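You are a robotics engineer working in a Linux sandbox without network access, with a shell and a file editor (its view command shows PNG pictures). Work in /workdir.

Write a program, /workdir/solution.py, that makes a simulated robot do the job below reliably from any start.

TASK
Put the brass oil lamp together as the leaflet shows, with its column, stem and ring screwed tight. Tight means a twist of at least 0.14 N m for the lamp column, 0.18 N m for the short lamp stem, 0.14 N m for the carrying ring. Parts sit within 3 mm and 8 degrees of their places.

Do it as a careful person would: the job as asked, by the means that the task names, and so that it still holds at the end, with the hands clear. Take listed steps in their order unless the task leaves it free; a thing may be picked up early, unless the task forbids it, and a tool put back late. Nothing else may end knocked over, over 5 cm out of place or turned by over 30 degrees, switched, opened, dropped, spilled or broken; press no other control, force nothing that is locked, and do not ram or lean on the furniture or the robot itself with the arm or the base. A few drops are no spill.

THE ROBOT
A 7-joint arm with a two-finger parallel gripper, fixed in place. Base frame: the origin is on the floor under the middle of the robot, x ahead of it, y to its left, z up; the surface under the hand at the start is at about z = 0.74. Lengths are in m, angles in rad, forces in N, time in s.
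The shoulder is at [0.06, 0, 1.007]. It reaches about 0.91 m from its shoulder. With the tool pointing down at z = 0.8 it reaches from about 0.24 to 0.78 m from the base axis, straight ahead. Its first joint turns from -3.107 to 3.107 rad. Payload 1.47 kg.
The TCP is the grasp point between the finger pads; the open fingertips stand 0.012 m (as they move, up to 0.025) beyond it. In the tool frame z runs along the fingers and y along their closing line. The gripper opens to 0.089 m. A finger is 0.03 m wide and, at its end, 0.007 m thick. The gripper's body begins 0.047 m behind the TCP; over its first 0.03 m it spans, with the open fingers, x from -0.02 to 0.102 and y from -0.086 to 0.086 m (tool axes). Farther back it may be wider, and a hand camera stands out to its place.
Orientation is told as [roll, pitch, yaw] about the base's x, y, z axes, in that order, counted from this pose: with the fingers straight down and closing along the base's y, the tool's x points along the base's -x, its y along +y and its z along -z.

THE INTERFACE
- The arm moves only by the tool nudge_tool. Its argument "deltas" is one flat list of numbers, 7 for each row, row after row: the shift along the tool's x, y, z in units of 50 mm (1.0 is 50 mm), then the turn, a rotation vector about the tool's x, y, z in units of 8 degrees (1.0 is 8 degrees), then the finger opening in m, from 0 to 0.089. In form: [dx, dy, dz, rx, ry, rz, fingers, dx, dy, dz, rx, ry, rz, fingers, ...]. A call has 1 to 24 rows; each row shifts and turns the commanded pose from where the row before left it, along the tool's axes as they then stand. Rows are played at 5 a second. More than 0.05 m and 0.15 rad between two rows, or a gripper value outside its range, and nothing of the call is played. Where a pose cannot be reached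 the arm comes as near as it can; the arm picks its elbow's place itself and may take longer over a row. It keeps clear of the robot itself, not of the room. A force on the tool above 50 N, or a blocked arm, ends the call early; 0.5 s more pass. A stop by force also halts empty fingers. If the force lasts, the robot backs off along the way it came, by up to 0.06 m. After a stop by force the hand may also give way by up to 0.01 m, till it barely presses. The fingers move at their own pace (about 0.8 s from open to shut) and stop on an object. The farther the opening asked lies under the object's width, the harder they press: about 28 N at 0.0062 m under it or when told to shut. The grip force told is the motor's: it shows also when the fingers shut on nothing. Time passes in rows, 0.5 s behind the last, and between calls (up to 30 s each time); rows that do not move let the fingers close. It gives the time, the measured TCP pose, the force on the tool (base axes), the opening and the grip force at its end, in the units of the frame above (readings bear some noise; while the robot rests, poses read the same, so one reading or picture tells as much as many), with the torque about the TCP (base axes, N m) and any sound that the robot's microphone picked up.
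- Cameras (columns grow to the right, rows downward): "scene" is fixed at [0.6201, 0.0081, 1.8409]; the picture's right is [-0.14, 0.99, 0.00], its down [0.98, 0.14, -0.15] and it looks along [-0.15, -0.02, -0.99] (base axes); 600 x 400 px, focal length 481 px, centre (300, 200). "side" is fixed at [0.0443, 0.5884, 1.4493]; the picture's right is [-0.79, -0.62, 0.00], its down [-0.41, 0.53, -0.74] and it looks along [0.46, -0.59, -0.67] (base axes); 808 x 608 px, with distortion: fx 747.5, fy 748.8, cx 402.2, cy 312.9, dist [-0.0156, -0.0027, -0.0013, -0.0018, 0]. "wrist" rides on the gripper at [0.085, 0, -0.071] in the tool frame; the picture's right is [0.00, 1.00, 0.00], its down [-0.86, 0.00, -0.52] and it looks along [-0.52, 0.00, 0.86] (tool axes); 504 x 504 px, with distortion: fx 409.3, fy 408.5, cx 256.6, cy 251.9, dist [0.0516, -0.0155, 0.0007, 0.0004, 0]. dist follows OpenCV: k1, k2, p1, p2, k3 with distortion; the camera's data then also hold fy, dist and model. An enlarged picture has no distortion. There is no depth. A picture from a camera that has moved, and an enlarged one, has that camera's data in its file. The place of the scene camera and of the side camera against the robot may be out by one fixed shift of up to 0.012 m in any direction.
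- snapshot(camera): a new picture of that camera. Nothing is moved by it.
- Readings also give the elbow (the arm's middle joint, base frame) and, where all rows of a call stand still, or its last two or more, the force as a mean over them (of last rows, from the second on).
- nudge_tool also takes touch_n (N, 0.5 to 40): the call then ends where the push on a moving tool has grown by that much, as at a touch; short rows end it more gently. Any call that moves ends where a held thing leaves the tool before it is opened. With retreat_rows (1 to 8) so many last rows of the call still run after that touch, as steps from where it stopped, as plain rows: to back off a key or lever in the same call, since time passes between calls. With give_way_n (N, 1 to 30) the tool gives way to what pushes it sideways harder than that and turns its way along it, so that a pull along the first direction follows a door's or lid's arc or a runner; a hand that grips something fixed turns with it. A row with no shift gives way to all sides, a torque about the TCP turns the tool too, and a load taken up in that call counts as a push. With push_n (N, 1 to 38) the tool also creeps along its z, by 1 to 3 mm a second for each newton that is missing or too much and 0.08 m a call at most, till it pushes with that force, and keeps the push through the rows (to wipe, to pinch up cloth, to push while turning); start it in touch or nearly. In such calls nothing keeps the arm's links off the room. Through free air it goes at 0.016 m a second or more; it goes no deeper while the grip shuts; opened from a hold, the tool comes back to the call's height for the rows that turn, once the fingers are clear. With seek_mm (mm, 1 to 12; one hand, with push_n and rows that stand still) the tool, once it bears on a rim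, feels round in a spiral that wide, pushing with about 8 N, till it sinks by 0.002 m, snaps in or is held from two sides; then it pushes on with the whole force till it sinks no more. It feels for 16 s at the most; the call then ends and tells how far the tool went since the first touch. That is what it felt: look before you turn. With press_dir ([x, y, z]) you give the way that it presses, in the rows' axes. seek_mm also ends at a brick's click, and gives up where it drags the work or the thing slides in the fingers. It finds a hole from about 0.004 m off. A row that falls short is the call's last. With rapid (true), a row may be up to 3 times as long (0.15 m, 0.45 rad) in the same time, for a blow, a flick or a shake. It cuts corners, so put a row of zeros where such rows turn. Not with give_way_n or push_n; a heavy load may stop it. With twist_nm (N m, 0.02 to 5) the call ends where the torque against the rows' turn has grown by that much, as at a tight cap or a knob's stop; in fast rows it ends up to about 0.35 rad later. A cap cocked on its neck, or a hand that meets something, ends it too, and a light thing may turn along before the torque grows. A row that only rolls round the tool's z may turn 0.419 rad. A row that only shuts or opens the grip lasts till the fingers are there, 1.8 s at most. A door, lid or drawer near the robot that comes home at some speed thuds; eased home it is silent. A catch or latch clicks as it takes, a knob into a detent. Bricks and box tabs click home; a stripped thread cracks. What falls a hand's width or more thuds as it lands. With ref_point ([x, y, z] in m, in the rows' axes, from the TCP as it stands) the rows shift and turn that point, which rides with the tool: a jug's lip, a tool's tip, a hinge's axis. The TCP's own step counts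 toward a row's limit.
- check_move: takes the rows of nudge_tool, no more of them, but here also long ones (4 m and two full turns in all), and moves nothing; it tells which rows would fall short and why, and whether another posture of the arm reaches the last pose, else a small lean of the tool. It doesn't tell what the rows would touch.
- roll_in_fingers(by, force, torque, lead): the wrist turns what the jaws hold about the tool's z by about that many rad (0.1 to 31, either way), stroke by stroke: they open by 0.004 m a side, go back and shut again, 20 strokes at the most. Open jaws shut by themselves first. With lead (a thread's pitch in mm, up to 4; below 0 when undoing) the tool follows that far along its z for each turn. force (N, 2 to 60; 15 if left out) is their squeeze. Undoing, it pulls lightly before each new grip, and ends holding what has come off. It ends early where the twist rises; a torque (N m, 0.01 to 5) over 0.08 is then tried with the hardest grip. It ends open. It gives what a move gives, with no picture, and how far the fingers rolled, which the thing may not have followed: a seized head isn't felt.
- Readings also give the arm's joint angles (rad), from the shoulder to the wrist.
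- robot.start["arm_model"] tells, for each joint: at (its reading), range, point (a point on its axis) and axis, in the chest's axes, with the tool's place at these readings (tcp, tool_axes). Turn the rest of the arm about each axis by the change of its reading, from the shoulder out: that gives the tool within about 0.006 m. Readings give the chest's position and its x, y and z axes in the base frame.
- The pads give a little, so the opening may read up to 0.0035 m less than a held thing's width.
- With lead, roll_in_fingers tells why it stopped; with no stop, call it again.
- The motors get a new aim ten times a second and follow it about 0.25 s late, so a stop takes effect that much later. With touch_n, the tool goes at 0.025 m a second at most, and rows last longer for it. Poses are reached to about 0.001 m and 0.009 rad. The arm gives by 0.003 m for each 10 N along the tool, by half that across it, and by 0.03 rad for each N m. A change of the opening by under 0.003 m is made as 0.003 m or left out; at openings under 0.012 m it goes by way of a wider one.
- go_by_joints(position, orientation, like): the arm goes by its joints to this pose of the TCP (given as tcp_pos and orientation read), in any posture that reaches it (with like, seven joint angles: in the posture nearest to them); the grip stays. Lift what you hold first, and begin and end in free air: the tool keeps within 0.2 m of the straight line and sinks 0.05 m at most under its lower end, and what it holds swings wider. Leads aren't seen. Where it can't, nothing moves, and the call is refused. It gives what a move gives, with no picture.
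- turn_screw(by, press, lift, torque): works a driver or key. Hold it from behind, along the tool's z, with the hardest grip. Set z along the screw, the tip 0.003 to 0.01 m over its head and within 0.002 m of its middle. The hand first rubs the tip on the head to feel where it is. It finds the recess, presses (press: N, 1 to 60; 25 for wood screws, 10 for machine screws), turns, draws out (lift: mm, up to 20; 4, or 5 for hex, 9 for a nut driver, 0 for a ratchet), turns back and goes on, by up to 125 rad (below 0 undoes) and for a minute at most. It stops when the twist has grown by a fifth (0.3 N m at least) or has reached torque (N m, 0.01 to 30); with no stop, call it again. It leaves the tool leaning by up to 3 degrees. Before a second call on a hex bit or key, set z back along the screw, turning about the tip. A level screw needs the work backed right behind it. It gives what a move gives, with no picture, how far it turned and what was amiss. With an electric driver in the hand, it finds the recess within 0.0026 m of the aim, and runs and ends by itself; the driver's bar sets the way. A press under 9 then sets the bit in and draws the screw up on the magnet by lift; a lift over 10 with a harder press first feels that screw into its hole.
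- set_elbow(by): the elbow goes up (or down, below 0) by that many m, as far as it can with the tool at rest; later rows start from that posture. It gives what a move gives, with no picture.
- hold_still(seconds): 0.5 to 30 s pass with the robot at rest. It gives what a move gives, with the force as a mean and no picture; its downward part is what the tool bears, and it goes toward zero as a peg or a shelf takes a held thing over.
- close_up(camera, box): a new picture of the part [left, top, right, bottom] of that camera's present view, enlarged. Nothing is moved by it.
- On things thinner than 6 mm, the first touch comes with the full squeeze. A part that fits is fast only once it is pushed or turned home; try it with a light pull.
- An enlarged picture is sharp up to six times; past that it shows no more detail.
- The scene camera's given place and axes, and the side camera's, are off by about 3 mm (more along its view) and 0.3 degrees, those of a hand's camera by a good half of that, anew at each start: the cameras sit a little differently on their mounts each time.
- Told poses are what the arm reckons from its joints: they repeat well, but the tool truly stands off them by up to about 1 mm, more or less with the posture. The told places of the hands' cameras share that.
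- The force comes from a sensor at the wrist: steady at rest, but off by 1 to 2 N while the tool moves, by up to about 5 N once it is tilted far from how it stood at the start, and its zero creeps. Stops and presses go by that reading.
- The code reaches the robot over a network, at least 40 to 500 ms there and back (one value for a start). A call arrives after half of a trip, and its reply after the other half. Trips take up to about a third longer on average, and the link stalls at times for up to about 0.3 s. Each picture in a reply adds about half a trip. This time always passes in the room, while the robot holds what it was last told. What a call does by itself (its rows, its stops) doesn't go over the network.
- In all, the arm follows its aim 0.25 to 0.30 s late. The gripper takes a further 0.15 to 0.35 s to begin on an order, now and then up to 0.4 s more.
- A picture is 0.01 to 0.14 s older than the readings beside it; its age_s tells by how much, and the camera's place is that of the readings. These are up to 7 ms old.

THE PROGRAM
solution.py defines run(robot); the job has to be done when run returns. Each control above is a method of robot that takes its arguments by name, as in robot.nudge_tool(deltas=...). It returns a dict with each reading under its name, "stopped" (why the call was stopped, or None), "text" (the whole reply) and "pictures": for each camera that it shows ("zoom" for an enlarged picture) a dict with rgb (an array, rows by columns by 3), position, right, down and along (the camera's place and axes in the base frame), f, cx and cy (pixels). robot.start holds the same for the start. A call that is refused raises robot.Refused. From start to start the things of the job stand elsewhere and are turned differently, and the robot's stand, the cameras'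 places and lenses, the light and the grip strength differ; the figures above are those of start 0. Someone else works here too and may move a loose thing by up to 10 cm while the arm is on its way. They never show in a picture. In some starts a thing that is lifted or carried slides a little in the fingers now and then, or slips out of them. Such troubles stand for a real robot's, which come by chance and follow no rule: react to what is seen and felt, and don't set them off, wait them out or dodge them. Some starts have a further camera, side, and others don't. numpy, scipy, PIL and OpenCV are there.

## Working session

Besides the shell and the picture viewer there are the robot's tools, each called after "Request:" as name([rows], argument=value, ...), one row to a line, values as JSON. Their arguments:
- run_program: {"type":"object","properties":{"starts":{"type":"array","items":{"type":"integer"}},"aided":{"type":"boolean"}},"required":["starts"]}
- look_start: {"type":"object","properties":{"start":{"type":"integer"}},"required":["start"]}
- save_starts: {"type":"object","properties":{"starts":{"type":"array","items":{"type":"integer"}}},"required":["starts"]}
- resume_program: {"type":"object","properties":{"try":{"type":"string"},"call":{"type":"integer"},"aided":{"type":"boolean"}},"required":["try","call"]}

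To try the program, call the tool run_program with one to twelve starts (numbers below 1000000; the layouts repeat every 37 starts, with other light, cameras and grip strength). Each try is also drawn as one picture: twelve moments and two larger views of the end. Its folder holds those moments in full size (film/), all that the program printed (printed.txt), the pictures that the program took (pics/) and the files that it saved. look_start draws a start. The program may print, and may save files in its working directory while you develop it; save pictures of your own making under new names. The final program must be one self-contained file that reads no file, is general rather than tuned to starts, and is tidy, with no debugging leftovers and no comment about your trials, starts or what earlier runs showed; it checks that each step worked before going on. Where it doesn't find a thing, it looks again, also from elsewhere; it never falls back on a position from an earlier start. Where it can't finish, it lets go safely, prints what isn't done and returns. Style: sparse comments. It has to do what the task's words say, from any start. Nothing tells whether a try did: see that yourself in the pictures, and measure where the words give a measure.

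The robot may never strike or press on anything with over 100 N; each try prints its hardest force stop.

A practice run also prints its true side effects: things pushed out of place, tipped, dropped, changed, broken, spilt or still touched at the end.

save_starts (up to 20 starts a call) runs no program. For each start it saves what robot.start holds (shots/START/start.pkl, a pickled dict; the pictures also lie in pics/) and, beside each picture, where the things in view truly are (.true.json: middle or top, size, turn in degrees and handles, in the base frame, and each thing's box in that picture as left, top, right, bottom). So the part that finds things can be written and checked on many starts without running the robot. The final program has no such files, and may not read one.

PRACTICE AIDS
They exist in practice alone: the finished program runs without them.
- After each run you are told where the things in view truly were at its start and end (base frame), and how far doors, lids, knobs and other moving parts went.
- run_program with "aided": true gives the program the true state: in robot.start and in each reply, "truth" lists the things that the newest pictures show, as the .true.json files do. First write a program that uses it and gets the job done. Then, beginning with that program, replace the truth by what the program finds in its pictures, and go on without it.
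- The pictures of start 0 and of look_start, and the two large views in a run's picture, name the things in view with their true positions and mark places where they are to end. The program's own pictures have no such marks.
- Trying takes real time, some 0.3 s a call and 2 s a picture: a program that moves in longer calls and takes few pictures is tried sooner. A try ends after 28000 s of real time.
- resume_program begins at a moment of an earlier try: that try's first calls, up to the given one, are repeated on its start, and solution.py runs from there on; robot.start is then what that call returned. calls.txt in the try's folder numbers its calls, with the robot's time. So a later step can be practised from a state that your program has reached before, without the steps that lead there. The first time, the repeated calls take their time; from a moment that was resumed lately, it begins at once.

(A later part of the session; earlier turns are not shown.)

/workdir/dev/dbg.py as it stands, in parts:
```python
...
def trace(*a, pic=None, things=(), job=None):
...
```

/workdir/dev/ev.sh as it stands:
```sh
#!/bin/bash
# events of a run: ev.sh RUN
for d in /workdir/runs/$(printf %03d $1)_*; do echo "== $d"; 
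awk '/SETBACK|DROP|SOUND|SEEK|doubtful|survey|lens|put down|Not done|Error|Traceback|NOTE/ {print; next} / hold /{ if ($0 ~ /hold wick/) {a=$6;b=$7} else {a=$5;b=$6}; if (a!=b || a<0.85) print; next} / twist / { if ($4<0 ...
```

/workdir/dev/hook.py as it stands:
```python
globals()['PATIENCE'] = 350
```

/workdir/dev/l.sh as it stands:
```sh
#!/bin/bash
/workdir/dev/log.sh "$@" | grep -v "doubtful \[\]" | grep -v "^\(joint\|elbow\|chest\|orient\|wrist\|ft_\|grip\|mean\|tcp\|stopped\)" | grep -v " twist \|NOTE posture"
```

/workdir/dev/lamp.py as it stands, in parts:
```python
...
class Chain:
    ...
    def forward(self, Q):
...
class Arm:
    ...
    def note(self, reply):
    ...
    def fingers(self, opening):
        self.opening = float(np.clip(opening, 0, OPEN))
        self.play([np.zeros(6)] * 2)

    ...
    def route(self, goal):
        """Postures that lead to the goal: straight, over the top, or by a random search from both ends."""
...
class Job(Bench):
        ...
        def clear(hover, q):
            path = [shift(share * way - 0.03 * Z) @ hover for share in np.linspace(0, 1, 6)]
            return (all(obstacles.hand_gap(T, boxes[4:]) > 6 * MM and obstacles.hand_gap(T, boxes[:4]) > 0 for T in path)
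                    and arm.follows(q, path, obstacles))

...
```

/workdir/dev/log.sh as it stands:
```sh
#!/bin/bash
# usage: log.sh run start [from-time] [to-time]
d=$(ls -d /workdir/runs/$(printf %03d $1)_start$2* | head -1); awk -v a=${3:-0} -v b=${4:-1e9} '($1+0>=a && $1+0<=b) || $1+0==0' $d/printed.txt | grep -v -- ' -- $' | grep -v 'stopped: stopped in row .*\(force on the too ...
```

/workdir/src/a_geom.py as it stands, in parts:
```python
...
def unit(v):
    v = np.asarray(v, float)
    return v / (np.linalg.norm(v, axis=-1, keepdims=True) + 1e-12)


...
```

```bash
cd /workdir && dev/l.sh 42 7 | grep -v "sits\|track\|font turned" | cut -c1-200 | head -70
```

```text
 891.0 c535 locate shade 0.9886 [0.706 0.03 0.742] 91.5 #104
 891.0 c535 plan shade 10.85 3 
 901.6 c540 pick shade 0.8217 [0.005 -0.301 0.171] lean 51.37 [-0.014 0.001] 0.0543 [0.684 1.037 -0.456 1.237 -0.518 1.197 2.054] #105
 908.2 c543 NOTE table -2.7 1.848 [-0.8 0. 0.2] 
 911.7 c545 shut 0.0543 27.9 [0.5 0.1 2.] [-0.004 0.293 -0.41] 
 913.7 c547 hold shade 0.9495 0.9495 [0.49 0.128 0.136] [-0.036 0.081 -0.129] 0.0543 #106
 921.0 c552 hold shade 0.9313 0.9313 [-0.22 0.213 0.037] [-0.359 -0.044 0.17] 0.0543 #107
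 923.6 c555 hold shade 0.9515 0.9515 [-0.016 0.04 0.02] [-0.136 0.026 -0.023] 0.0543 #108
 923.6 c555 target 0.8536 [0.34 -0.12 -0.734] [-0.009 0.02 -0.052] [0.724 0.363 -0.061 1.705 -0.531 1.527 -0.812] #109
 929.1 c558 sink True 16.81 [-0.4 -0.2 -0.3] [-0.06 -0.03 0.01] 
 932.9 c559 stopped: stopped in row 2: it sank and bears again, or is held from two sides; the commanded pose i [-0.4 -0.1 -0.1] [-0.07 -0.03 0.02] 
 932.9 c559 SEEK 16.81 0.9229 [0.48 0.511 0.923] stopped in row 2: it sank and bears again, or is held from two sides; the commanded pose is now the measured one 
 943.7 c567 locate shade 0.9924 [0.675 0.069 0.742] 91.5 #111
 943.7 c567 plan shade 9.253 5 
 947.7 c570 pick shade 0.8976 [-0.011 0.022 -0.004] lean 1.686 [-0.014 0.001] 0.0543 [0.124 0.677 -0.01 1.527 -0.01 0.962 2.527] #112
 954.1 c573 NOTE table -2.2 2.979 [-0.3 -0.3 0.3] 
 957.7 c575 shut 0.054 28 [-0.2 -0.4 2.2] [-1.015 0.209 -0.349] 
 959.7 c577 hold shade 0.9284 0.9284 [-0.056 -0.154 0.952] [0.085 0.254 0.081] 0.054 #113
 961.8 c578 stopped: the held thing left the tool; the commanded pose is now the measured one [1.5 -0.8 -10.3] [0.14 0.01 0.] 
 961.8 c578 SOUND orce: [1.5, -0.8, -10.3]
heard: thud
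 961.8 c578 DROP time_s: 961.8
heard: thud
 961.8 c578 SETBACK the shade slipped out of the fingers 
 973.4 c589 survey; missing [] #114
 983.8 c594 locate shade 0.9917 [0.721 0.022 0.742] 91.5 #115
 983.8 c594 plan shade 9.571 11 
 988.8 c597 pick shade 0.9922 [-0.163 0.298 0.] lean 41.46 [-0.014 0.001] 0.0543 [-0.124 0.613 -0.038 1.81 1.197 0.679 -1.995] #116
 995.2 c600 NOTE table -2.7 2.169 [-0.3 0.4 1.] 
 998.6 c602 shut 0.054 28 [-0.8 -0.2 3.] [0.637 0.374 -0.247] 
1000.7 c603 stopped: stopped in row 6: the held thing left the tool; the commanded pose is now the measured one [-0.3 0.4 0.4] [-0.07 -0.01 -0.06] 
1000.7 c603 DROP time_s: 1000.7
1000.7 c603 SETBACK the shade slipped out of the fingers 
1015.2 c615 survey; missing [] #117
1023.4 c619 locate shade 0.9865 [0.723 0.024 0.742] 91.5 #118
1023.4 c619 plan shade 10.9 11 
1029.7 c622 pick shade 0.8974 [-0.313 0.204 -0.] lean 1.505 [-0.014 0.001] 0.0543 [0.017 0.829 0.023 1.278 0.003 1.018 -0.869] #119
1036.2 c625 NOTE table -3.1 2.979 [-0.5 0.4 0.6] 
1039.8 c627 shut 0.054 27.6 [1.1 -0.8 2.] [-0.601 -0.134 -0.249] 
1041.8 c629 hold shade 0.9117 0.9117 [-0.442 0.015 0.508] [-0.117 0.411 -0.471] 0.054 #120
1048.8 c635 hold shade 0.9551 0.9551 [-0.208 -0.034 0.22] [-0.111 -0.134 -0.016] 0.054 #121
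1051.3 c638 hold shade 0.9474 0.9474 [-0.15 -0.015 0.184] [-0.104 -0.156 0.024] 0.054 #122
1051.3 c638 target 0.793 [0.405 1.238 0.086] [-0.026 -0.136 0.13] [-0.508 0.634 0.002 1.859 1.114 1.897 0.581] #123
1058.7 c641 sink False 3.99 [-0.4 0. 0.5] [-0.16 0. -0.07] 
1060.6 c642 sink True 0.6902 [-0.5 0.2 1.7] [-0.19 -0.01 -0.08] 
1081.7 c655 NOTE inspect [] 
None
```

```bash
cd /workdir && cat dev/build.py && cat > dev/faults2.py <<'E'
# practice only: lets parts fall early on their way at random, to exercise the recovery
def _faults2(p, seed):
    rng, travel, pick, fresh, count = np.random.default_rng(seed), Arm.travel, Job.pick, [], {}
    def picked(self, *a):
        pick(self, *a); fresh[:] = [1]
    def faulty(arm, q, T=None):
        first = bool(fresh); fresh.clear()
        if first and arm.held and arm.held.kind != 'foot' and arm.held_width > 0.004 and count.get(arm.held.kind, 0) < 2 and rng.random() < p:
            count[arm.held.kind] = count.get(arm.held.kind, 0) + 1
            path = arm.chain.forward(np.linspace(arm.q, arm.route(q)[0], 30))[0][:, :3, 3]
            far = np.linalg.norm(path - path[0], axis=1)
            way = unit(path[min(np.argmax(np.r_[far, 1] > 0.1), 29)] - path[0]); way[2] = max(way[2], 0)
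            k = int(rng.integers(0, 3))
            trace('NOTE test drop', arm.held.kind, way, k, arm.T[:3, 3])
            row = list(way * 0.012 @ arm.T[:3, :3] / 0.05) + [0, 0, 0]
            wide = min(0.089, arm.width + 0.012)
            arm.robot.nudge_tool(deltas=(row + [0]) * k + (row + [wide]) * 4)
            arm.note(arm.robot.nudge_tool(deltas=(list(0.02 * Z @ arm.T[:3, :3] / 0.05) + [0, 0, 0, wide]) * 2))
            arm.fingers(0)
        return travel(arm, q, T)
    Arm.travel, Job.pick = faulty, picked
_run2 = run
def run(robot):
    if robot.start['time_s'] < 0.5:
        globals()['PATIENCE'] = 400
        _faults2(0.4, int(abs(robot.start['tcp_pos'][1]) * 1e4))
    return _run2(robot)
E
cat dev/dbg.py dev/faults2.py > dev/dbgf.py; python3 dev/build.py dev/dbgf.py; echo "" > dev/hook.py
```

```text
import glob,sys
src=''.join(open(f).read() for f in sorted(glob.glob('/workdir/src/*.py')))
open('/workdir/dev/lamp.py','w').write(src+'\ndef trace(*a,**k): pass\n')
if len(sys.argv)>1:
    if sys.argv[1]=='final': out=''.join(l for l in src.splitlines(True) if '#DBG' not in l).rstrip()+'\n'
    else: out=src.rstrip()+'\n\n'+open(sys.argv[1]).read()
    open('/workdir/solution.py','w').write(out)
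```

Request:
run_program(starts=[6,8,10,11], aided=true)

```text
start 6: the program ran to its end; ended at 1100 s after 800 calls; force stops 0; side effects: none; picture: runs/043_start6/film.png
truly, at the start (base frame, m): lamp foot middle [0.477, -0.04, 0.762], turned -90.0 degrees; four-beaked oil font middle [0.4, 0.183, 0.758], turned -109.0 degrees; wick holder middle [0.535, 0.325, 0.758], turned -2.0 degrees; wick holder middle [0.674, 0.147, 0.758], turned 74.0 degrees; wick holder middle [0.654, -0.042, 0.758], turned -16.0 degrees; wick holder middle [0.628, 0.123, 0.758], turned -55.0 degrees; font lid middle [0.419, 0.434, 0.75], turned 48.0 degrees; lamp shade middle [0.447, -0.211, 0.793], turned -91.0 degrees; lamp shade middle [0.446, -0.301, 0.793], turned -91.0 degrees; lamp column middle [0.373, -0.273, 0.761], turned 179.0 degrees; short lamp stem middle [0.622, -0.416, 0.754], turned -145.0 degrees; carrying ring middle [0.531, -0.513, 0.748], turned -46.0 degrees; wick block middle [0.59, 0.23, 0.749], turned -90.0 degrees
truly, at the end (base frame, m): lamp foot middle [0.477, -0.04, 0.762], turned -91.0 degrees; four-beaked oil font middle [0.476, -0.041, 0.85], turned -102.0 degrees; wick holder middle [0.434, 0.024, 0.875], turned 55.0 degrees; wick holder middle [0.412, -0.083, 0.875], turned 52.0 degrees; wick holder middle [0.52, -0.106, 0.875], turned -58.0 degrees; wick holder middle [0.541, 0.003, 0.875], turned -25.0 degrees; font lid middle [0.477, -0.041, 0.876], turned -19.0 degrees; lamp shade middle [0.464, -0.105, 0.9], turned 168.0 degrees; lamp shade middle [0.49, 0.024, 0.9], turned 172.0 degrees; lamp column middle [0.477, -0.04, 0.835], turned -44.0 degrees; short lamp stem middle [0.477, -0.04, 0.917],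 turned -59.0 degrees; carrying ring middle [0.477, -0.04, 0.969], turned -37.0 degrees; shade block middle [0.447, -0.256, 0.751], turned -91.0 degrees
   1.599 -0.101  1.084  2.595] #126
1042.6 c758 SETBACK the shade is not where it was 
1042.6 c758 -- 
1044.2 c761 locate shade 0.988 [ 0.492 -0.336  0.75 ] 81.04 #127
1044.2 c761 plan shade 3.055 13 
1050.1 c764 pick shade 0.3059 [-0.525 -0.17  -7.815] lean 11.13 [0.011 0.005] 0.056 [-0.562  0.604 -0.019  1.609 -0.136  1.077 -0.518] #128
1050.1 c764 SETBACK the shade is not where it was 
1050.1 c764 -- 
1053.0 c767 locate shade 0.9956 [ 0.493 -0.335  0.75 ] 80.97 #129
1053.0 c767 plan shade 3.651 13 
1061.8 c771 pick shade 0.9127 [-0.109 -0.092 -0.648] lean 31.04 [-0.011  0.008] 0.056 [-0.34   1.04  -0.297  0.929 -0.049  1.644  2.587] #130
1067.7 c774 shut 0.0551 27.6 [-0.1 -0.4  0.6] [ 0.907  0.153 -0.824] 
1069.5 c776 hold shade 0.9959 0.9959 [-0.678  0.197  2.073] [-0.323 -0.092 -0.222] 0.0551 #131
1069.5 c776 -- 
1076.8 c781 hold shade 0.9062 0.9062 [-0.199 -0.08   0.096] [-0.004 -0.034 -0.639] 0.0551 #132
1078.4 c784 hold shade 0.892 0.892 [ 0.048 -0.019  0.046] [-0.254  0.229 -0.294] 0.0551 #133
1078.4 c784 target 0.8315 [-0.653 -0.866 -0.429] [-0.051 -0.098  0.095] [ 0.349  0.284  0.119  1.833 -0.67   1.663 -0.709] #134
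1084.4 c787 sink False 4.831 [-0.1 -2.7  0.4] [-0.12  0.08 -0.05] 
1086.1 c788 stopped: stopped in row 6: the force on the tool changed by as much as was asked; the commanded pos [ 0.4 -1.   0.8] [-0.02  0.09 -0.05] 
1086.1 c788 sink True 0.5319 [ 0.4 -1.   0.8] [-0.02  0.09 -0.05] 
1089.5 c790 -- 
1091.1 c793 track 0.8355 [-0.222 -0.008  0.   ] 
1091.1 c793 font turned 0.8317 -0.01546 0 
1091.1 c793 sits shade 0.9742 [-0.197 -0.391  0.164] [-0.238  0.241  3.143] #135
1091.1 c793 -- 
1093.7 c796 track 0.8353 [-0.113 -0.56  -0.   ] 
1093.7 c796 font turned 0.8779 -0.04067 0 
1093.7 c796 sits ring 0.9092 [-0.241  0.063 -0.104] [ 0.083 -0.003  1.199] #136
1093.7 c796 sits wick holder 0.8904 [ 0.26   0.255 -0.481] [-0.182 -0.463 -0.   ] #137
1093.7 c796 sits wick holder 0.8513 [0.726 0.911 0.26 ] [-0.158 -0.604 -0.001] #138
1093.7 c796 sits wick holder 0.9019 [-0.142 -0.004 -1.032] [-0.047  0.297 -0.   ] #139
1093.7 c796 sits wick holder nan [-0. -0.  0.] [ 0. -0.  0.] #140
1093.7 c796 sits shade 0.9374 [-0.282 -0.954 -0.513] [-0.18   0.511 -0.745] #141
1093.7 c796 sits shade 0.9102 [ 0.695 -0.179 -0.485] [-0.015  0.139  2.866] #142
1100.2 c799 track 0.8575 [ 0.373 -0.358 -0.   ] 
1100.2 c799 font turned 0.8681 0.09529 0 
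1100.2 c799 sits wick holder 0.9519 [ 0.039 -0.243  0.334] [ 0.038 -0.112  0.001] #143
1100.2 c799 NOTE inspect []

start 8: the program ran to its end; ended at 820 s after 534 calls; force stops 0; side effects: none; picture: runs/043_start8/film.png
truly, at the start (base frame, m): lamp foot middle [0.518, -0.217, 0.762], turned 67.0 degrees; four-beaked oil font middle [0.456, 0.018, 0.758], turned 53.0 degrees; wick holder middle [0.644, -0.119, 0.758], turned -47.0 degrees; wick holder middle [0.651, 0.198, 0.758], turned 147.0 degrees; wick holder middle [0.586, -0.02, 0.758], turned -84.0 degrees; wick holder middle [0.643, 0.242, 0.758], turned -128.0 degrees; font lid middle [0.566, 0.366, 0.75], turned 76.0 degrees; lamp shade middle [0.396, -0.378, 0.793], turned -76.0 degrees; lamp shade middle [0.417, -0.465, 0.793], turned -76.0 degrees; lamp column middle [0.695, -0.043, 0.756], turned 107.0 degrees; short lamp stem middle [0.36, -0.226, 0.753], turned -156.0 degrees; carrying ring middle [0.673, -0.341, 0.748], turned -169.0 degrees; wick block middle [0.59, 0.13, 0.749], turned -90.0 degrees
truly, at the end (base frame, m): lamp foot middle [0.518, -0.218, 0.762], turned 67.0 degrees; four-beaked oil font middle [0.518, -0.218, 0.85], turned 95.0 degrees; wick holder middle [0.578, -0.268, 0.875], turned -70.0 degrees; wick holder middle [0.568, -0.159, 0.875], turned 142.0 degrees; wick holder middle [0.458, -0.169, 0.875], turned 21.0 degrees; wick holder middle [0.469, -0.278, 0.875], turned -172.0 degrees; font lid middle [0.518, -0.218, 0.876], turned 6.0 degrees; lamp shade middle [0.512, -0.155, 0.9], turned -175.0 degrees; lamp shade middle [0.524, -0.281, 0.9], turned 5.0 degrees; lamp column middle [0.518, -0.218, 0.835], turned 125.0 degrees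; short lamp stem middle [0.518, -0.218, 0.917], turned -172.0 degrees; carrying ring middle [0.518, -0.218, 0.969], turned 165.0 degrees; shade block middle [0.406, -0.422, 0.751], turned -76.0 degrees; peg board middle [0.56, -0.45, 0.751], turned -90.0 degrees
0.8649 -0.01313 0 
 764.5 c495 sits shade 0.9094 [0.469 0.508 0.294] [-3.938 -0.206  0.578] #88
 764.5 c495 -- 
 767.7 c497 doubtful [('shade', 0.09, array([ 0.363, -0.339,  0.765])), ('shade', 0.8, array([ 0.4  , -0.378,  0.794]))] #89
 769.5 c500 locate shade 0.613 [ 0.399 -0.378  0.794] 0.2032 #90
 769.5 c500 plan shade 0.3403 0 
 772.9 c503 pick shade 0.6936 [ 0.594  0.064 -1.394] lean 0.4641 [0.    0.014] 0.056 [-0.84   0.229  0.002  2.014 -0.003  0.908  2.094] #91
 779.0 c506 shut 0.0557 27.6 [ 0.2 -0.4  0.2] [ 0.656 -0.168  0.151] 
 781.0 c508 hold shade 0.9891 0.9891 [-0.093  0.125 -1.101] [-0.191  3.173 -0.079] 0.0557 #92
 781.0 c508 -- 
 790.4 c513 hold shade 0.9655 0.9655 [ 0.083 -0.087  0.047] [-0.093  0.33  -0.227] 0.0557 #93
 792.5 c516 hold shade 0.9799 0.9799 [ 0.015 -0.095 -0.029] [ 0.048 -0.02  -0.168] 0.0557 #94
 792.5 c516 target 0.8861 [-0.035 -1.108 -0.11 ] [ 0.21   0.017 -0.032] [-0.269  0.012 -0.024  2.04  -0.073  1.073 -1.916] #95
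 799.1 c519 sink False 3.961 [-0.2 -1.3 -0.2] [0.06 0.05 0.01] 
 801.1 c520 stopped: stopped in row 7: the force on the tool changed by as much as was asked; the commanded pos [ 0.1 -1.   0.7] [0.02 0.06 0.  ] 
 801.1 c520 sink True 0.7606 [ 0.1 -1.   0.7] [0.02 0.06 0.  ] 
 804.5 c522 -- 
 806.8 c525 track 0.7134 [-0.206 -0.487  0.   ] 
 806.8 c525 font turned 0.8461 -0.05333 0 
 806.8 c525 sits shade 0.9551 [1.013 0.187 0.285] [ 3.794  0.198 -0.183] #96
 806.8 c525 -- 
 809.5 c528 track 0.7823 [-0.022 -1.037  0.   ] 
 809.5 c528 font turned 0.866 -0.008391 0 
 809.5 c528 sits shade 0.8949 [ 1.801 -3.099 -1.818] [-4.185 -0.66   0.434] #97
 809.5 c528 sits ring 0.857 [-0.088  0.29   0.932] [ 0.352 -0.034  0.052] #98
 809.5 c528 sits wick holder 0.8289 [-0.464  0.694  1.694] [ 0.459  0.216 -0.001] #99
 809.5 c528 sits wick holder 0.9043 [0.695 0.28  0.062] [-1.448 -0.155 -0.005] #100
 809.5 c528 sits wick holder 0.7137 [0.505 0.985 0.048] [ 0.664  0.197 -0.002] #101
 809.5 c528 sits wick holder 0.8417 [0.604 0.006 0.239] [-0.802 -0.909  0.01 ] #102
 809.5 c528 sits shade 0.8949 [0.514 0.839 0.625] [ 3.415  0.137 -0.061] #103
 815.9 c531 track 0.7881 [ 0.288 -0.591  0.   ] 
 815.9 c531 font turned 0.7904 -0.1312 0 
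 815.9 c531 sits shade 0.4866 [-0.634  4.756  4.077] [4.228 0.778 8.036] #104
 815.9 c531 NOTE inspect ['shade'] 
 815.9 c531 -- 
 819.3 c534 track 0.8212 [ 0.102 -0.868  0.   ] 
 819.3 c534 font turned 0.8183 0.114 0 
 819.3 c534 sits shade 0.8965 [0.809 0.576 0.558] [-3.757 -0.236  0.259] #105

start 10: the program ran to its end; ended at 837 s after 601 calls; force stops 0; side effects: none; picture: runs/043_start10/film.png
truly, at the start (base frame, m): lamp foot middle [0.397, -0.039, 0.762], turned 4.0 degrees; four-beaked oil font middle [0.392, 0.146, 0.758], turned 96.0 degrees; wick holder middle [0.649, -0.049, 0.758], turned -141.0 degrees; wick holder middle [0.454, 0.276, 0.758], turned -91.0 degrees; wick holder middle [0.646, -0.146, 0.758], turned -62.0 degrees; wick holder middle [0.588, -0.095, 0.758], turned 69.0 degrees; font lid middle [0.366, 0.326, 0.75], turned 171.0 degrees; lamp shade middle [0.451, -0.227, 0.793], turned -111.0 degrees; lamp shade middle [0.418, -0.311, 0.793], turned -111.0 degrees; lamp column middle [0.531, -0.204, 0.755], turned 123.0 degrees; short lamp stem middle [0.478, -0.385, 0.754], turned 93.0 degrees; carrying ring middle [0.559, -0.265, 0.755], turned -78.0 degrees; shade block middle [0.435, -0.269, 0.751], turned -111.0 degrees; peg board middle [0.565, -0.353, 0.751], turned -111.0 degrees; leaflet middle [0.796, -0.081, 0.873], turned -88.0 degrees
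truly, at the end (base frame, m): lamp foot middle [0.4, -0.03, 0.762], turned -7.0 degrees; four-beaked oil font middle [0.401, -0.03, 0.85], turned 67.0 degrees; wick holder middle [0.43, -0.103, 0.875], turned 164.0 degrees; wick holder middle [0.371, 0.041, 0.875], turned -163.0 degrees; wick holder middle [0.328, -0.06, 0.875], turned -34.0 degrees; wick holder middle [0.473, -0.001, 0.875], turned 109.0 degrees; font lid middle [0.4, -0.031, 0.876], turned 104.0 degrees; lamp shade middle [0.375, -0.091, 0.9], turned -23.0 degrees; lamp shade middle [0.426, 0.03, 0.9], turned -22.0 degrees; lamp column middle [0.4, -0.03, 0.835], turned 2.0 degrees; short lamp stem middle [0.4, -0.03, 0.917], turned 126.0 degrees; carrying ring middle [0.4, -0.03, 0.969], turned -55.0 degrees; shade block middle [0.433, -0.268, 0.751], turned -110.0 degrees
os [0.1 0.8 0.1] [-0.15  0.03  0.03] 
 782.4 c559 sink True 0.5419 [0.1 0.8 0.1] [-0.15  0.03  0.03] 
 785.8 c561 -- 
 786.9 c564 track 0.9286 [ 0.369 -0.207 -0.   ] 
 786.9 c564 font turned 0.9171 0.0852 0 
 786.9 c564 sits shade 0.9803 [-0.393 -0.795 -0.565] [ 1.319 -0.618 -0.024] #97
 786.9 c564 -- 
 790.4 c567 locate shade 1 [ 0.517 -0.254  0.742] 91.5 #98
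 790.4 c567 plan shade 9.177 13 
 795.8 c570 pick shade 0.9447 [ 0.029 -0.143 -0.   ] lean 21.55 [0.014 0.001] 0.0543 [-0.471  0.73  -0.016  1.414 -0.038  1.372 -0.115] #99
 801.1 c573 stopped: stopped in row 6: the force on the tool changed by as much as was asked; the commanded pos [0.  0.6 0.2] [-0.06  0.08  0.06] 
 801.1 c573 NOTE table -2.8 2.627 [0.  0.6 0.2] 
 804.0 c575 shut 0.0543 23.4 [0.1 1.3 2.1] [-0.547 -0.581 -0.332] 
 805.8 c577 hold shade 0.9869 0.9869 [-0.746 -0.062  0.39 ] [-0.167  0.225 -0.083] 0.0543 #100
 805.8 c577 -- 
 812.0 c582 hold shade 0.9941 0.9941 [-0.265 -0.     0.237] [ 0.021  0.09  -0.07 ] 0.0543 #101
 813.6 c585 hold shade 0.9751 0.9751 [-0.08  -0.02   0.041] [ 0.013 -0.133  0.066] 0.0543 #102
 813.6 c585 target 0.7895 [ 0.48  -0.552 -0.505] [-0.052  0.063  0.138] [-0.923  0.058 -0.077  2.405  0.892  1.632 -2.592] #103
 819.4 c588 sink False 3.962 [ 0.3  0.1 -0.8] [-0.02  0.    0.03] 
 821.1 c589 stopped: stopped in row 6: the force on the tool changed by as much as was asked; the commanded pos [ 0.1  0.3 -0.2] [ 0.01 -0.03  0.  ] 
 821.1 c589 sink True 0.2618 [ 0.1  0.3 -0.2] [ 0.01 -0.03  0.  ] 
 824.3 c591 -- 
 825.5 c594 track 0.8777 [0.848 0.157 0.   ] 
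 825.5 c594 font turned 0.9032 0.0318 0 
 825.5 c594 sits shade 0.95 [0.458 0.425 0.631] [ 0.11  -0.128  0.053] #104
 825.5 c594 -- 
 830.1 c598 track 0.8648 [ 0.502 -0.787 -0.   ] 
 830.1 c598 font turned 0.8165 0.02177 0 
 830.1 c598 sits ring 0.8909 [-0.18  -0.045 -0.212] [ 0.065  0.005 -9.736] #105
 830.1 c598 sits shade 0.9604 [-0.088 -0.111 -0.223] [0.08  0.43  0.236] #106
 830.1 c598 sits wick holder 0.8253 [ 0.732 -0.307  0.768] [-0.11  -0.763 -0.004] #107
 830.1 c598 sits wick holder 0.9109 [0.824 1.59  0.99 ] [ 3.096 -2.349 -0.009] #108
 830.1 c598 sits wick holder 0.9336 [ 0.109 -0.429  1.053] [-0.692 -0.276 -0.005] #109
 830.1 c598 sits wick holder 0.9489 [-0.644 -0.505 -0.511] [-0.163 -0.279  0.004] #110
 830.1 c598 sits shade 0.9082 [ 0.744 -0.306  0.05 ] [ 0.124 -0.353  0.143] #111
 836.9 c601 track 0.877 [ 0.551 -0.03  -0.   ] 
 836.9 c601 font turned 0.8942 0.0764 0 
 836.9 c601 NOTE inspect []

start 11: the program ran to its end; ended at 878 s after 598 calls; force stops 0; side effects: none; picture: runs/043_start11/film.png
truly, at the start (base frame, m): lamp foot middle [0.401, -0.22, 0.762], turned 26.0 degrees; four-beaked oil font middle [0.43, 0.03, 0.758], turned -90.0 degrees; wick holder middle [0.314, 0.183, 0.758], turned -110.0 degrees; wick holder middle [0.643, 0.06, 0.758], turned -159.0 degrees; wick holder middle [0.45, -0.078, 0.758], turned -108.0 degrees; wick holder middle [0.648, -0.246, 0.758], turned 116.0 degrees; font lid middle [0.462, 0.163, 0.75], turned -85.0 degrees; lamp shade middle [0.42, -0.38, 0.793], turned -117.0 degrees; lamp shade middle [0.38, -0.46, 0.793], turned -117.0 degrees; lamp column middle [0.648, -0.107, 0.756], turned -41.0 degrees; short lamp stem middle [0.67, -0.344, 0.754], turned 28.0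 degrees; carrying ring middle [0.584, -0.411, 0.76], turned 92.0 degrees; wick block middle [0.59, 0.08, 0.749], turned -90.0 degrees
truly, at the end (base frame, m): lamp foot middle [0.401, -0.22, 0.762], turned 26.0 degrees; four-beaked oil font middle [0.401, -0.22, 0.85], turned -131.0 degrees; wick holder middle [0.395, -0.143, 0.875], turned -180.0 degrees; wick holder middle [0.478, -0.214, 0.875], turned 151.0 degrees; wick holder middle [0.407, -0.298, 0.875], turned 173.0 degrees; wick holder middle [0.323, -0.226, 0.875], turned 94.0 degrees; font lid middle [0.4, -0.22, 0.876], turned -152.0 degrees; lamp shade middle [0.444, -0.171, 0.9], turned -41.0 degrees; lamp shade middle [0.357, -0.27, 0.9], turned 139.0 degrees; lamp column middle [0.401, -0.22, 0.835], turned 49.0 degrees; short lamp stem middle [0.401, -0.22, 0.917], turned -68.0 degrees; carrying ring middle [0.401, -0.22, 0.969], turned -159.0 degrees; shade block middle [0.4, -0.42, 0.751], turned -117.0 degrees
xes: [[1.0, 0.0, 0.0], [0.0, 1.0, 0.0], [0.0, 0.0, 1.0]] 
 810.2 c546 SETBACK the shade slipped out of the fingers 
 810.2 c546 -- 
 818.0 c557 survey; missing [] #94
 829.1 c562 locate shade 0.9973 [ 0.331 -0.422  0.754] 106 #95
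 829.1 c562 plan shade 5.568 8 
 834.5 c566 pick shade 0.9306 [-0.051 -0.247 -0.019] lean 15.93 [0.013 0.003] 0.056 [-0.901  0.155 -0.148  2.423  0.492  0.367  2.091] #96
 840.4 c569 shut 0.0557 26.4 [-0.1  0.7  1.3] [-0.81  -0.574 -0.319] 
 842.3 c571 hold shade 0.9851 0.9851 [-0.755  0.251 -0.406] [ 0.023 -0.089 -0.299] 0.0557 #97
 842.3 c571 -- 
 844.5 c572 NOTE refused [-0.831 -0.04  -0.197  2.391  0.496  0.335  2.114] [-1.374  0.193  0.012  1.999  1.04   1.973 -2.545] 2 
 853.6 c577 hold shade 0.9762 0.9762 [-0.313  0.007  0.338] [-0.244 -0.197 -0.173] 0.0557 #98
 855.4 c580 hold shade 0.9497 0.9497 [-0.092 -0.014  0.135] [-0.151  0.019 -0.08 ] 0.0557 #99
 855.4 c580 target 0.7653 [-0.127  0.19  -0.192] [-0.13   0.135 -0.079] [-1.335  0.51  -0.03   1.983  1.031  1.962 -2.597] #100
 861.7 c583 sink False 4.075 [-0.6  3.1  1.5] [-0.27  0.23 -0.35] 
 863.6 c584 stopped: stopped in row 6: the force on the tool changed by as much as was asked; the commanded pos [-0.6  3.3  2.4] [-0.22  0.18 -0.38] 
 863.6 c584 sink True 0.3887 [-0.6  3.3  2.4] [-0.22  0.18 -0.38] 
 866.9 c586 -- 
 868.3 c589 track 0.805 [ 0.191  0.268 -0.   ] 
 868.3 c589 font turned 0.9176 0.0101 0 
 868.3 c589 sits shade 0.9371 [ 0.172 -0.045 -0.114] [ 0.065 -0.125 -0.109] #101
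 868.3 c589 -- 
 872.8 c591 NOTE posture [-0.279 -0.014  0.328  1.724 -0.379  1.871 -2.276] [ 0.077 -0.009 -0.027  1.719 -0.378  1.876 -2.271] 
 872.8 c593 track 0.7978 [ 0.001  0.314 -0.   ] 
 872.8 c593 font turned 0.837 0.08365 0 
 872.8 c593 sits ring 0.846 [-0.234  0.028  0.471] [ 0.    -0.413  0.705] #102
 872.8 c593 sits wick holder nan [ 0. -0.  0.] [0. 0. 0.] #103
 872.8 c593 sits wick holder 0.8137 [1.696 0.315 1.584] [ 0.081 -0.464  0.01 ] #104
 872.8 c593 sits shade 0.8863 [ 0.674 -1.431  0.707] [-0.098  0.22  -0.003] #105
 872.8 c593 sits wick holder 0.9429 [ 0.445 -0.541 -0.172] [-0.662 -0.429  0.002] #106
 872.8 c593 sits wick holder 0.8091 [-0.353  0.527  1.284] [-0.523  0.751 -0.009] #107
 872.8 c593 sits shade 0.9641 [-0.412 -2.569 -0.04 ] [-0.851 -0.185 -0.259] #108
 877.5 c597 track 0.7727 [-0.609  0.198 -0.   ] 
 877.5 c597 font turned 0.8214 -0.1486 0 
 877.5 c597 sits wick holder 0.8105 [ 0.535 -0.146  1.878] [ 0.769 -0.534  0.001] #109
 877.5 c597 NOTE inspect []
```

```bash
cd /workdir && dev/ev.sh 43 | grep -v "twist\|sink\|SOUND\|heard\|DROP\|NOTE table" | cut -c1-190
```

```text
== /workdir/runs/043_start10
 11.6 c17 survey; missing [] #1
 46.8 c34 lens 0.9787 [0.974 0.983 0.991 0.969 0.982 0.966] [-1.703 1.114 1.35] [-0.002 -0.032 0.011] [0.398 -0.038 0.74] [0.004 -0.01 -0.] [0. 0.889 0.53] 
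 50.5 c37 NOTE vet ring [0.56 -0.265 0.756] 3.411 3.411 
 68.5 c48 NOTE test drop column [0.25 -0.105 0.962] 2 [0.518 -0.216 0.812] 
 73.2 c51 SETBACK the column slipped out of the fingers 
 80.9 c62 survey; missing [] #7
 183.0 c117 NOTE tight column True 0.189 0.19 1 
 238.2 c162 NOTE test drop lid [0.481 -0.668 0.568] 2 [0.366 0.327 0.813] 
 242.8 c165 SETBACK the lid slipped out of the fingers 
 252.0 c176 survey; missing [] #25
 290.2 c201 SEEK 30.66 -0.5357 [-0.248 -0.863 -0.536] stopped in row 2: it sank and bears again, or is held from two sides; the commanded pose is now the measured one 
 388.0 c263 NOTE tight stem True 0.253 0.27 6 
 516.2 c343 NOTE tight ring True 0.199 0.23 6 
 534.9 c360 NOTE test drop wick holder [-0.99 -0.137 0.] 2 [0.455 0.276 0.816] 
 539.6 c363 SETBACK the wick holder slipped out of the fingers 
 541.7 c364 NOTE posture [0.094 -0.014 -0.428 2.286 0.73 0.623 -1.412] [-0.265 -0.013 -0.066 2.286 0.732 0.624 -1.408] 
 543.5 c366 doubtful [] #50
 554.4 c375 NOTE test drop wick holder [-0.492 0.506 0.708] 0 [0.588 -0.094 0.817] 
 558.6 c378 SETBACK the wick holder slipped out of the fingers 
 562.0 c381 doubtful [('wick holder', 0.79, array([0.591, -0.064, 0.748]))] #54
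 562.0 c381 SETBACK the wick holder cannot be made out 
 570.1 c392 survey; missing [] #55
 655.8 c458 hold wick holder 0.5832 0.9658 [-1.193 -0.27 -2.555] [-0.36 0.123 0.016] 0.0148 #72
 660.9 c461 put down wick holder [0.584 -0.037 0.758] 
 691.9 c485 SEEK 9.318 0.2157 [2.852 -0.488 0.216] stopped in row 2: it sank and bears again, or is held from two sides; the commanded pose is now the measured one 
 726.8 c513 SEEK 8.918 -0.4999 [-1.102 -1.525 -0.5] stopped in row 2: it sank and bears again, or is held from two sides; the commanded pose is now the measured one 
 748.6 c532 NOTE test drop shade [0.162 -0.085 0.983] 2 [0.451 -0.226 0.871] 
 753.4 c535 SETBACK the shade slipped out of the fingers 
 758.0 c538 doubtful [('shade', 0.82, array([0.518, -0.254, 0.742]))] #90
 836.9 c601 NOTE inspect [] 
== /workdir/runs/043_start11
 13.8 c17 survey; missing [] #1
 49.7 c34 lens 0.9585 [0.958 0.977 0.991 0.983 0.941 0.913] [0.392 -0.189 0.105] [-0.261 0.071 0.203] [0.401 -0.22 0.74] [-0.012 0.002 -0.] [-0.124 -0.788 0.57] 
 54.2 c37 NOTE vet ring [0.584 -0.412 0.76] 8.119 8.119 
 156.2 c91 NOTE tight column True 0.189 0.2 3 
 235.4 c147 SEEK 18.8 -0.7027 [-1.095 0.101 -0.703] stopped in row 2: it sank and bears again, or is held from two sides; the commanded pose is now the measured one 
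 258.9 c163 NOTE test drop stem [0.185 -0.098 0.978] 0 [0.671 -0.342 0.806] 
 263.6 c166 SETBACK the stem slipped out of the fingers 
 271.4 c177 survey; missing [] #28
 296.3 c190 NOTE test drop stem [0.18 -0.108 0.978] 2 [0.663 -0.364 0.81] 
 301.6 c193 SETBACK the stem slipped out of the fingers 
 312.4 c204 survey; missing [] #32
 353.3 c229 SEEK 8.888 0.5755 [0.298 -0.453 0.576] stopped in row 2: it sank and bears again, or is held from two sides; the commanded pose is now the measured one 
 420.4 c264 NOTE tight stem True 0.253 0.29 5 
 450.5 c287 hold ring 0.8078 0.9329 [-0.421 -0.39 0.125] [0.932 2.576 2.968] 0.0475 #43
 450.5 c287 SETBACK the ring has shifted in the fingers 
 464.9 c297 SEEK 8.557 0.1636 [0.753 3.527 0.164] stopped in row 2: it sank and bears again, or is held from two sides; the commanded pose is now the measured one 
 560.3 c347 NOTE tight ring True 0.189 0.21 5 
 647.4 c417 NOTE test drop wick holder [-0.235 -0.883 0.407] 0 [0.643 0.06 0.817] 
 651.8 c420 SETBACK the wick holder slipped out of the fingers 
 655.5 c423 doubtful [] #65
 666.5 c432 NOTE test drop wick holder [-0.401 0.916 0.026] 0 [0.649 -0.245 0.816] 
 670.9 c435 SETBACK the wick holder slipped out of the fingers 
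 679.9 c446 survey; missing [] #69
 805.6 c543 NOTE test drop shade [0.075 0.52 0.851] 0 [0.38 -0.46 0.869] 
 810.2 c546 SETBACK the shade slipped out of the fingers 
 818.0 c557 survey; missing [] #94
 844.5 c572 NOTE refused [-0.831 -0.04 -0.197 2.391 0.496 0.335 2.114] [-1.374 0.193 0.012 1.999 1.04 1.973 -2.545] 2 
 872.8 c591 NOTE posture [-0.279 -0.014 0.328 1.724 -0.379 1.871 -2.276] [0.077 -0.009 -0.027 1.719 -0.378 1.876 -2.271] 
 877.5 c597 NOTE inspect [] 
== /workdir/runs/043_start6
 11.2 c17 survey; missing [] #1
 46.0 c34 lens 0.9603 [0.951 0.977 0.976 0.956 0.954 0.954] [0.856 -0.424 -2.098] [-0.014 -0.006 0.227] [0.477 -0.04 0.74] [0.013 0.001 0.] [-0.378 0.961 0.4] 
 145.4 c92 NOTE tight column True 0.199 0.2 3 
 167.9 c110 NOTE test drop font [0.511 -0.528 0.679] 0 [0.4 0.183 0.81] 
 172.8 c113 SETBACK the font slipped out of the fingers 
 180.4 c124 survey; missing [] #13
 201.1 c136 SETBACK the hand met something on its way to the font 
 212.9 c146 SETBACK the hand met something on its way to the font 
 229.7 c157 NOTE test drop font [0.483 -0.533 0.695] 2 [0.41 0.173 0.809] 
 234.7 c160 SETBACK the font slipped out of the fingers 
 244.8 c171 survey; missing [] #21
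 265.4 c183 SETBACK the hand met something on its way to the font 
 278.6 c193 SETBACK the hand met something on its way to the font 
 328.4 c231 NOTE test drop lid [0.526 -0.778 0.344] 1 [0.419 0.435 0.813] 
 332.9 c234 SETBACK the lid slipped out of the fingers 
 341.4 c245 survey; missing [] #36
 395.3 c284 NOTE test drop stem [0.179 -0.121 0.976] 1 [0.625 -0.422 0.807] 
 399.8 c287 SETBACK the stem slipped out of the fingers 
 407.8 c298 survey; missing [] #47
 514.4 c363 NOTE tight stem True 0.243 0.26 12 
 535.4 c380 NOTE test drop ring [0.144 -0.167 0.975] 2 [0.517 -0.527 0.805] 
 541.9 c383 SETBACK the ring slipped out of the fingers 
 551.5 c394 survey; missing [] #58
 677.3 c472 NOTE tight ring True 0.199 0.22 9 
 697.7 c490 NOTE test drop wick holder [-0.951 -0.309 0.] 0 [0.536 0.325 0.817] 
 702.0 c493 SETBACK the wick holder slipped out of the fingers 
 705.4 c496 doubtful [] #69
 716.5 c505 NOTE test drop wick holder [-0.339 -0.633 0.696] 0 [0.628 0.122 0.818] 
 720.8 c508 SETBACK the wick holder slipped out of the fingers 
 723.9 c511 doubtful [('wick holder', 0.79, array([0.612, 0.091, 0.748]))] #73
 723.9 c511 SETBACK the wick holder cannot be made out 
 733.4 c522 survey; missing [] #74
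 832.4 c598 put down wick holder [0.492 0.123 0.758] 
 915.2 c670 NOTE test drop shade [0.171 -0.068 0.983] 2 [0.447 -0.211 0.87] 
 920.3 c673 SETBACK the shade slipped out of the fingers 
 924.8 c676 doubtful [] #109
 938.9 c685 NOTE test drop shade [0.246 0.595 0.765] 1 [0.447 -0.301 0.871] 
 943.7 c688 SETBACK the shade slipped out of the fingers 
 952.5 c699 survey; missing [] #113
 980.7 c716 NOTE refused [-0.667 -0.22 -0.009 2.765 1.782 0.396 0.775] [-0.792 0.163 -0.018 1.958 0.9 1.782 -2.431] 2 
1012.2 c740 NOTE drag shade [0.506 -0.283 0.758] [-0.036 -0.114 0.] 0.1146 
1020.8 c743 SETBACK the shade cannot be taken where it lies 
1024.3 c746 doubtful [('shade', 0.05, array([0.47 , -0.398, 0.757])), ('shade', 0.95, array([0.493, -0.336, 0.75]))] #122
1031.1 c752 SETBACK the shade is not where it was 
1042.6 c758 SETBACK the shade is not where it was 
1050.1 c764 SETBACK the shade is not where it was 
1100.2 c799 NOTE inspect [] 
== /workdir/runs/043_start8
 13.8 c17 survey; missing [] #1
 51.7 c34 lens 0.9511 [0.961 0.93 0.969 0.971 0.962 0.92] [0.886 1.488 -0.041] [-0.027 0.075 0.004] [0.518 -0.217 0.741] [-0.005 -0.005 -0.] [0.6 0.827 0.6] 
 152.8 c88 NOTE tight column True 0.189 0.2 2 
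 210.0 c127 SETBACK the lid is not where it was 
 212.0 c129 doubtful [('lid', 0.06, array([0.566, 0.367, 0.751])), ('lid', 0.9, array([0.58 , 0.284, 0.75]))] #19
 213.6 c131 doubtful [('wick holder', 0.57, array([0.643, 0.242, 0.759])), ('wick holder', 0.5, array([0.643, 0.242, 0.759]))] #20
 259.4 c153 SEEK 18.69 -1.31 [-0.038 -0.57 -1.31] None 
 369.3 c222 NOTE tight stem True 0.243 0.27 13 
 496.3 c299 NOTE tight ring True 0.189 0.2 7 
 519.7 c317 NOTE test drop wick holder [-0.073 -0.997 0.] 2 [0.585 -0.02 0.817] 
 524.7 c320 SETBACK the wick holder slipped out of the fingers 
 529.4 c324 doubtful [('wick holder', 0.7, array([0.57 , -0.022, 0.748]))] #45
 542.4 c334 NOTE test drop wick holder [0.241 -0.045 0.969] 2 [0.644 -0.119 0.817] 
 547.4 c337 SETBACK the wick holder slipped out of the fingers 
 550.8 c340 doubtful [('wick holder', 0.77, array([0.654, -0.096, 0.751]))] #49
 721.0 c464 NOTE test drop shade [0.108 -0.116 0.987] 2 [0.395 -0.378 0.872] 
 726.9 c467 SETBACK the shade slipped out of the fingers 
 730.4 c470 doubtful [('shade', 0.32, array([0.363, -0.339, 0.765]))] #81
 767.7 c497 doubtful [('shade', 0.09, array([0.363, -0.339, 0.765])), ('shade', 0.8, array([0.4 , -0.378, 0.794]))] #89
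 815.9 c531 NOTE inspect ['shade'] 
```

```bash
cd /workdir && ls && wc -l src/*.py && ls dev && cat dev/build.py && cat dev/ev.sh dev/l.sh
```

```text
__pycache__
dev
pics
runs
shots
solution.py
src
start0
view
  344 src/a_geom.py
  172 src/b_vision.py
  146 src/c_find.py
  380 src/d_arm.py
  159 src/e_plan.py
  781 src/f_job.py
 1982 total
__pycache__
armfit.py
build.py
bundle.py
collect.py
dbg.py
dbgf.py
dl.py
ev.sh
ex.py
faults.py
faults2.py
found0.pkl
found1.pkl
found13.pkl
found14.pkl
found3.pkl
found4.pkl
found9.pkl
geo.pkl
grid.py
holdset.py
hook.py
l.sh
lamp.py
log.sh
params.pkl
resume.txt
sheet.py
show.py
st.py
summ.py
t1.py
t2.py
t3.py
t4.py
t5.py
t6.py
t7.py
tfit.py
thold.py
tmp
tplan.py
tscene.py
viz.py
import glob,sys
src=''.join(open(f).read() for f in sorted(glob.glob('/workdir/src/*.py')))
open('/workdir/dev/lamp.py','w').write(src+'\ndef trace(*a,**k): pass\n')
if len(sys.argv)>1:
    if sys.argv[1]=='final': out=''.join(l for l in src.splitlines(True) if '#DBG' not in l).rstrip()+'\n'
    else: out=src.rstrip()+'\n\n'+open(sys.argv[1]).read()
    open('/workdir/solution.py','w').write(out)
#!/bin/bash
# events of a run: ev.sh RUN
for d in /workdir/runs/$(printf %03d $1)_*; do echo "== $d"; 
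awk '/SETBACK|DROP|SOUND|SEEK|doubtful|survey|lens|put down|Not done|Error|Traceback|NOTE/ {print; next} / hold /{ if ($0 ~ /hold wick/) {a=$6;b=$7} else {a=$5;b=$6}; if (a!=b || a<0.85) print; next} / twist / { if ($4<0.9 && $4>0) print }' $d/printed.txt | sed 's/  */ /g; s/\[ /[/g; s/ \]/]/g' | cut -c1-${2:-190}; done
#!/bin/bash
/workdir/dev/log.sh "$@" | grep -v "doubtful \[\]" | grep -v "^\(joint\|elbow\|chest\|orient\|wrist\|ft_\|grip\|mean\|tcp\|stopped\)" | grep -v " twist \|NOTE posture"
```

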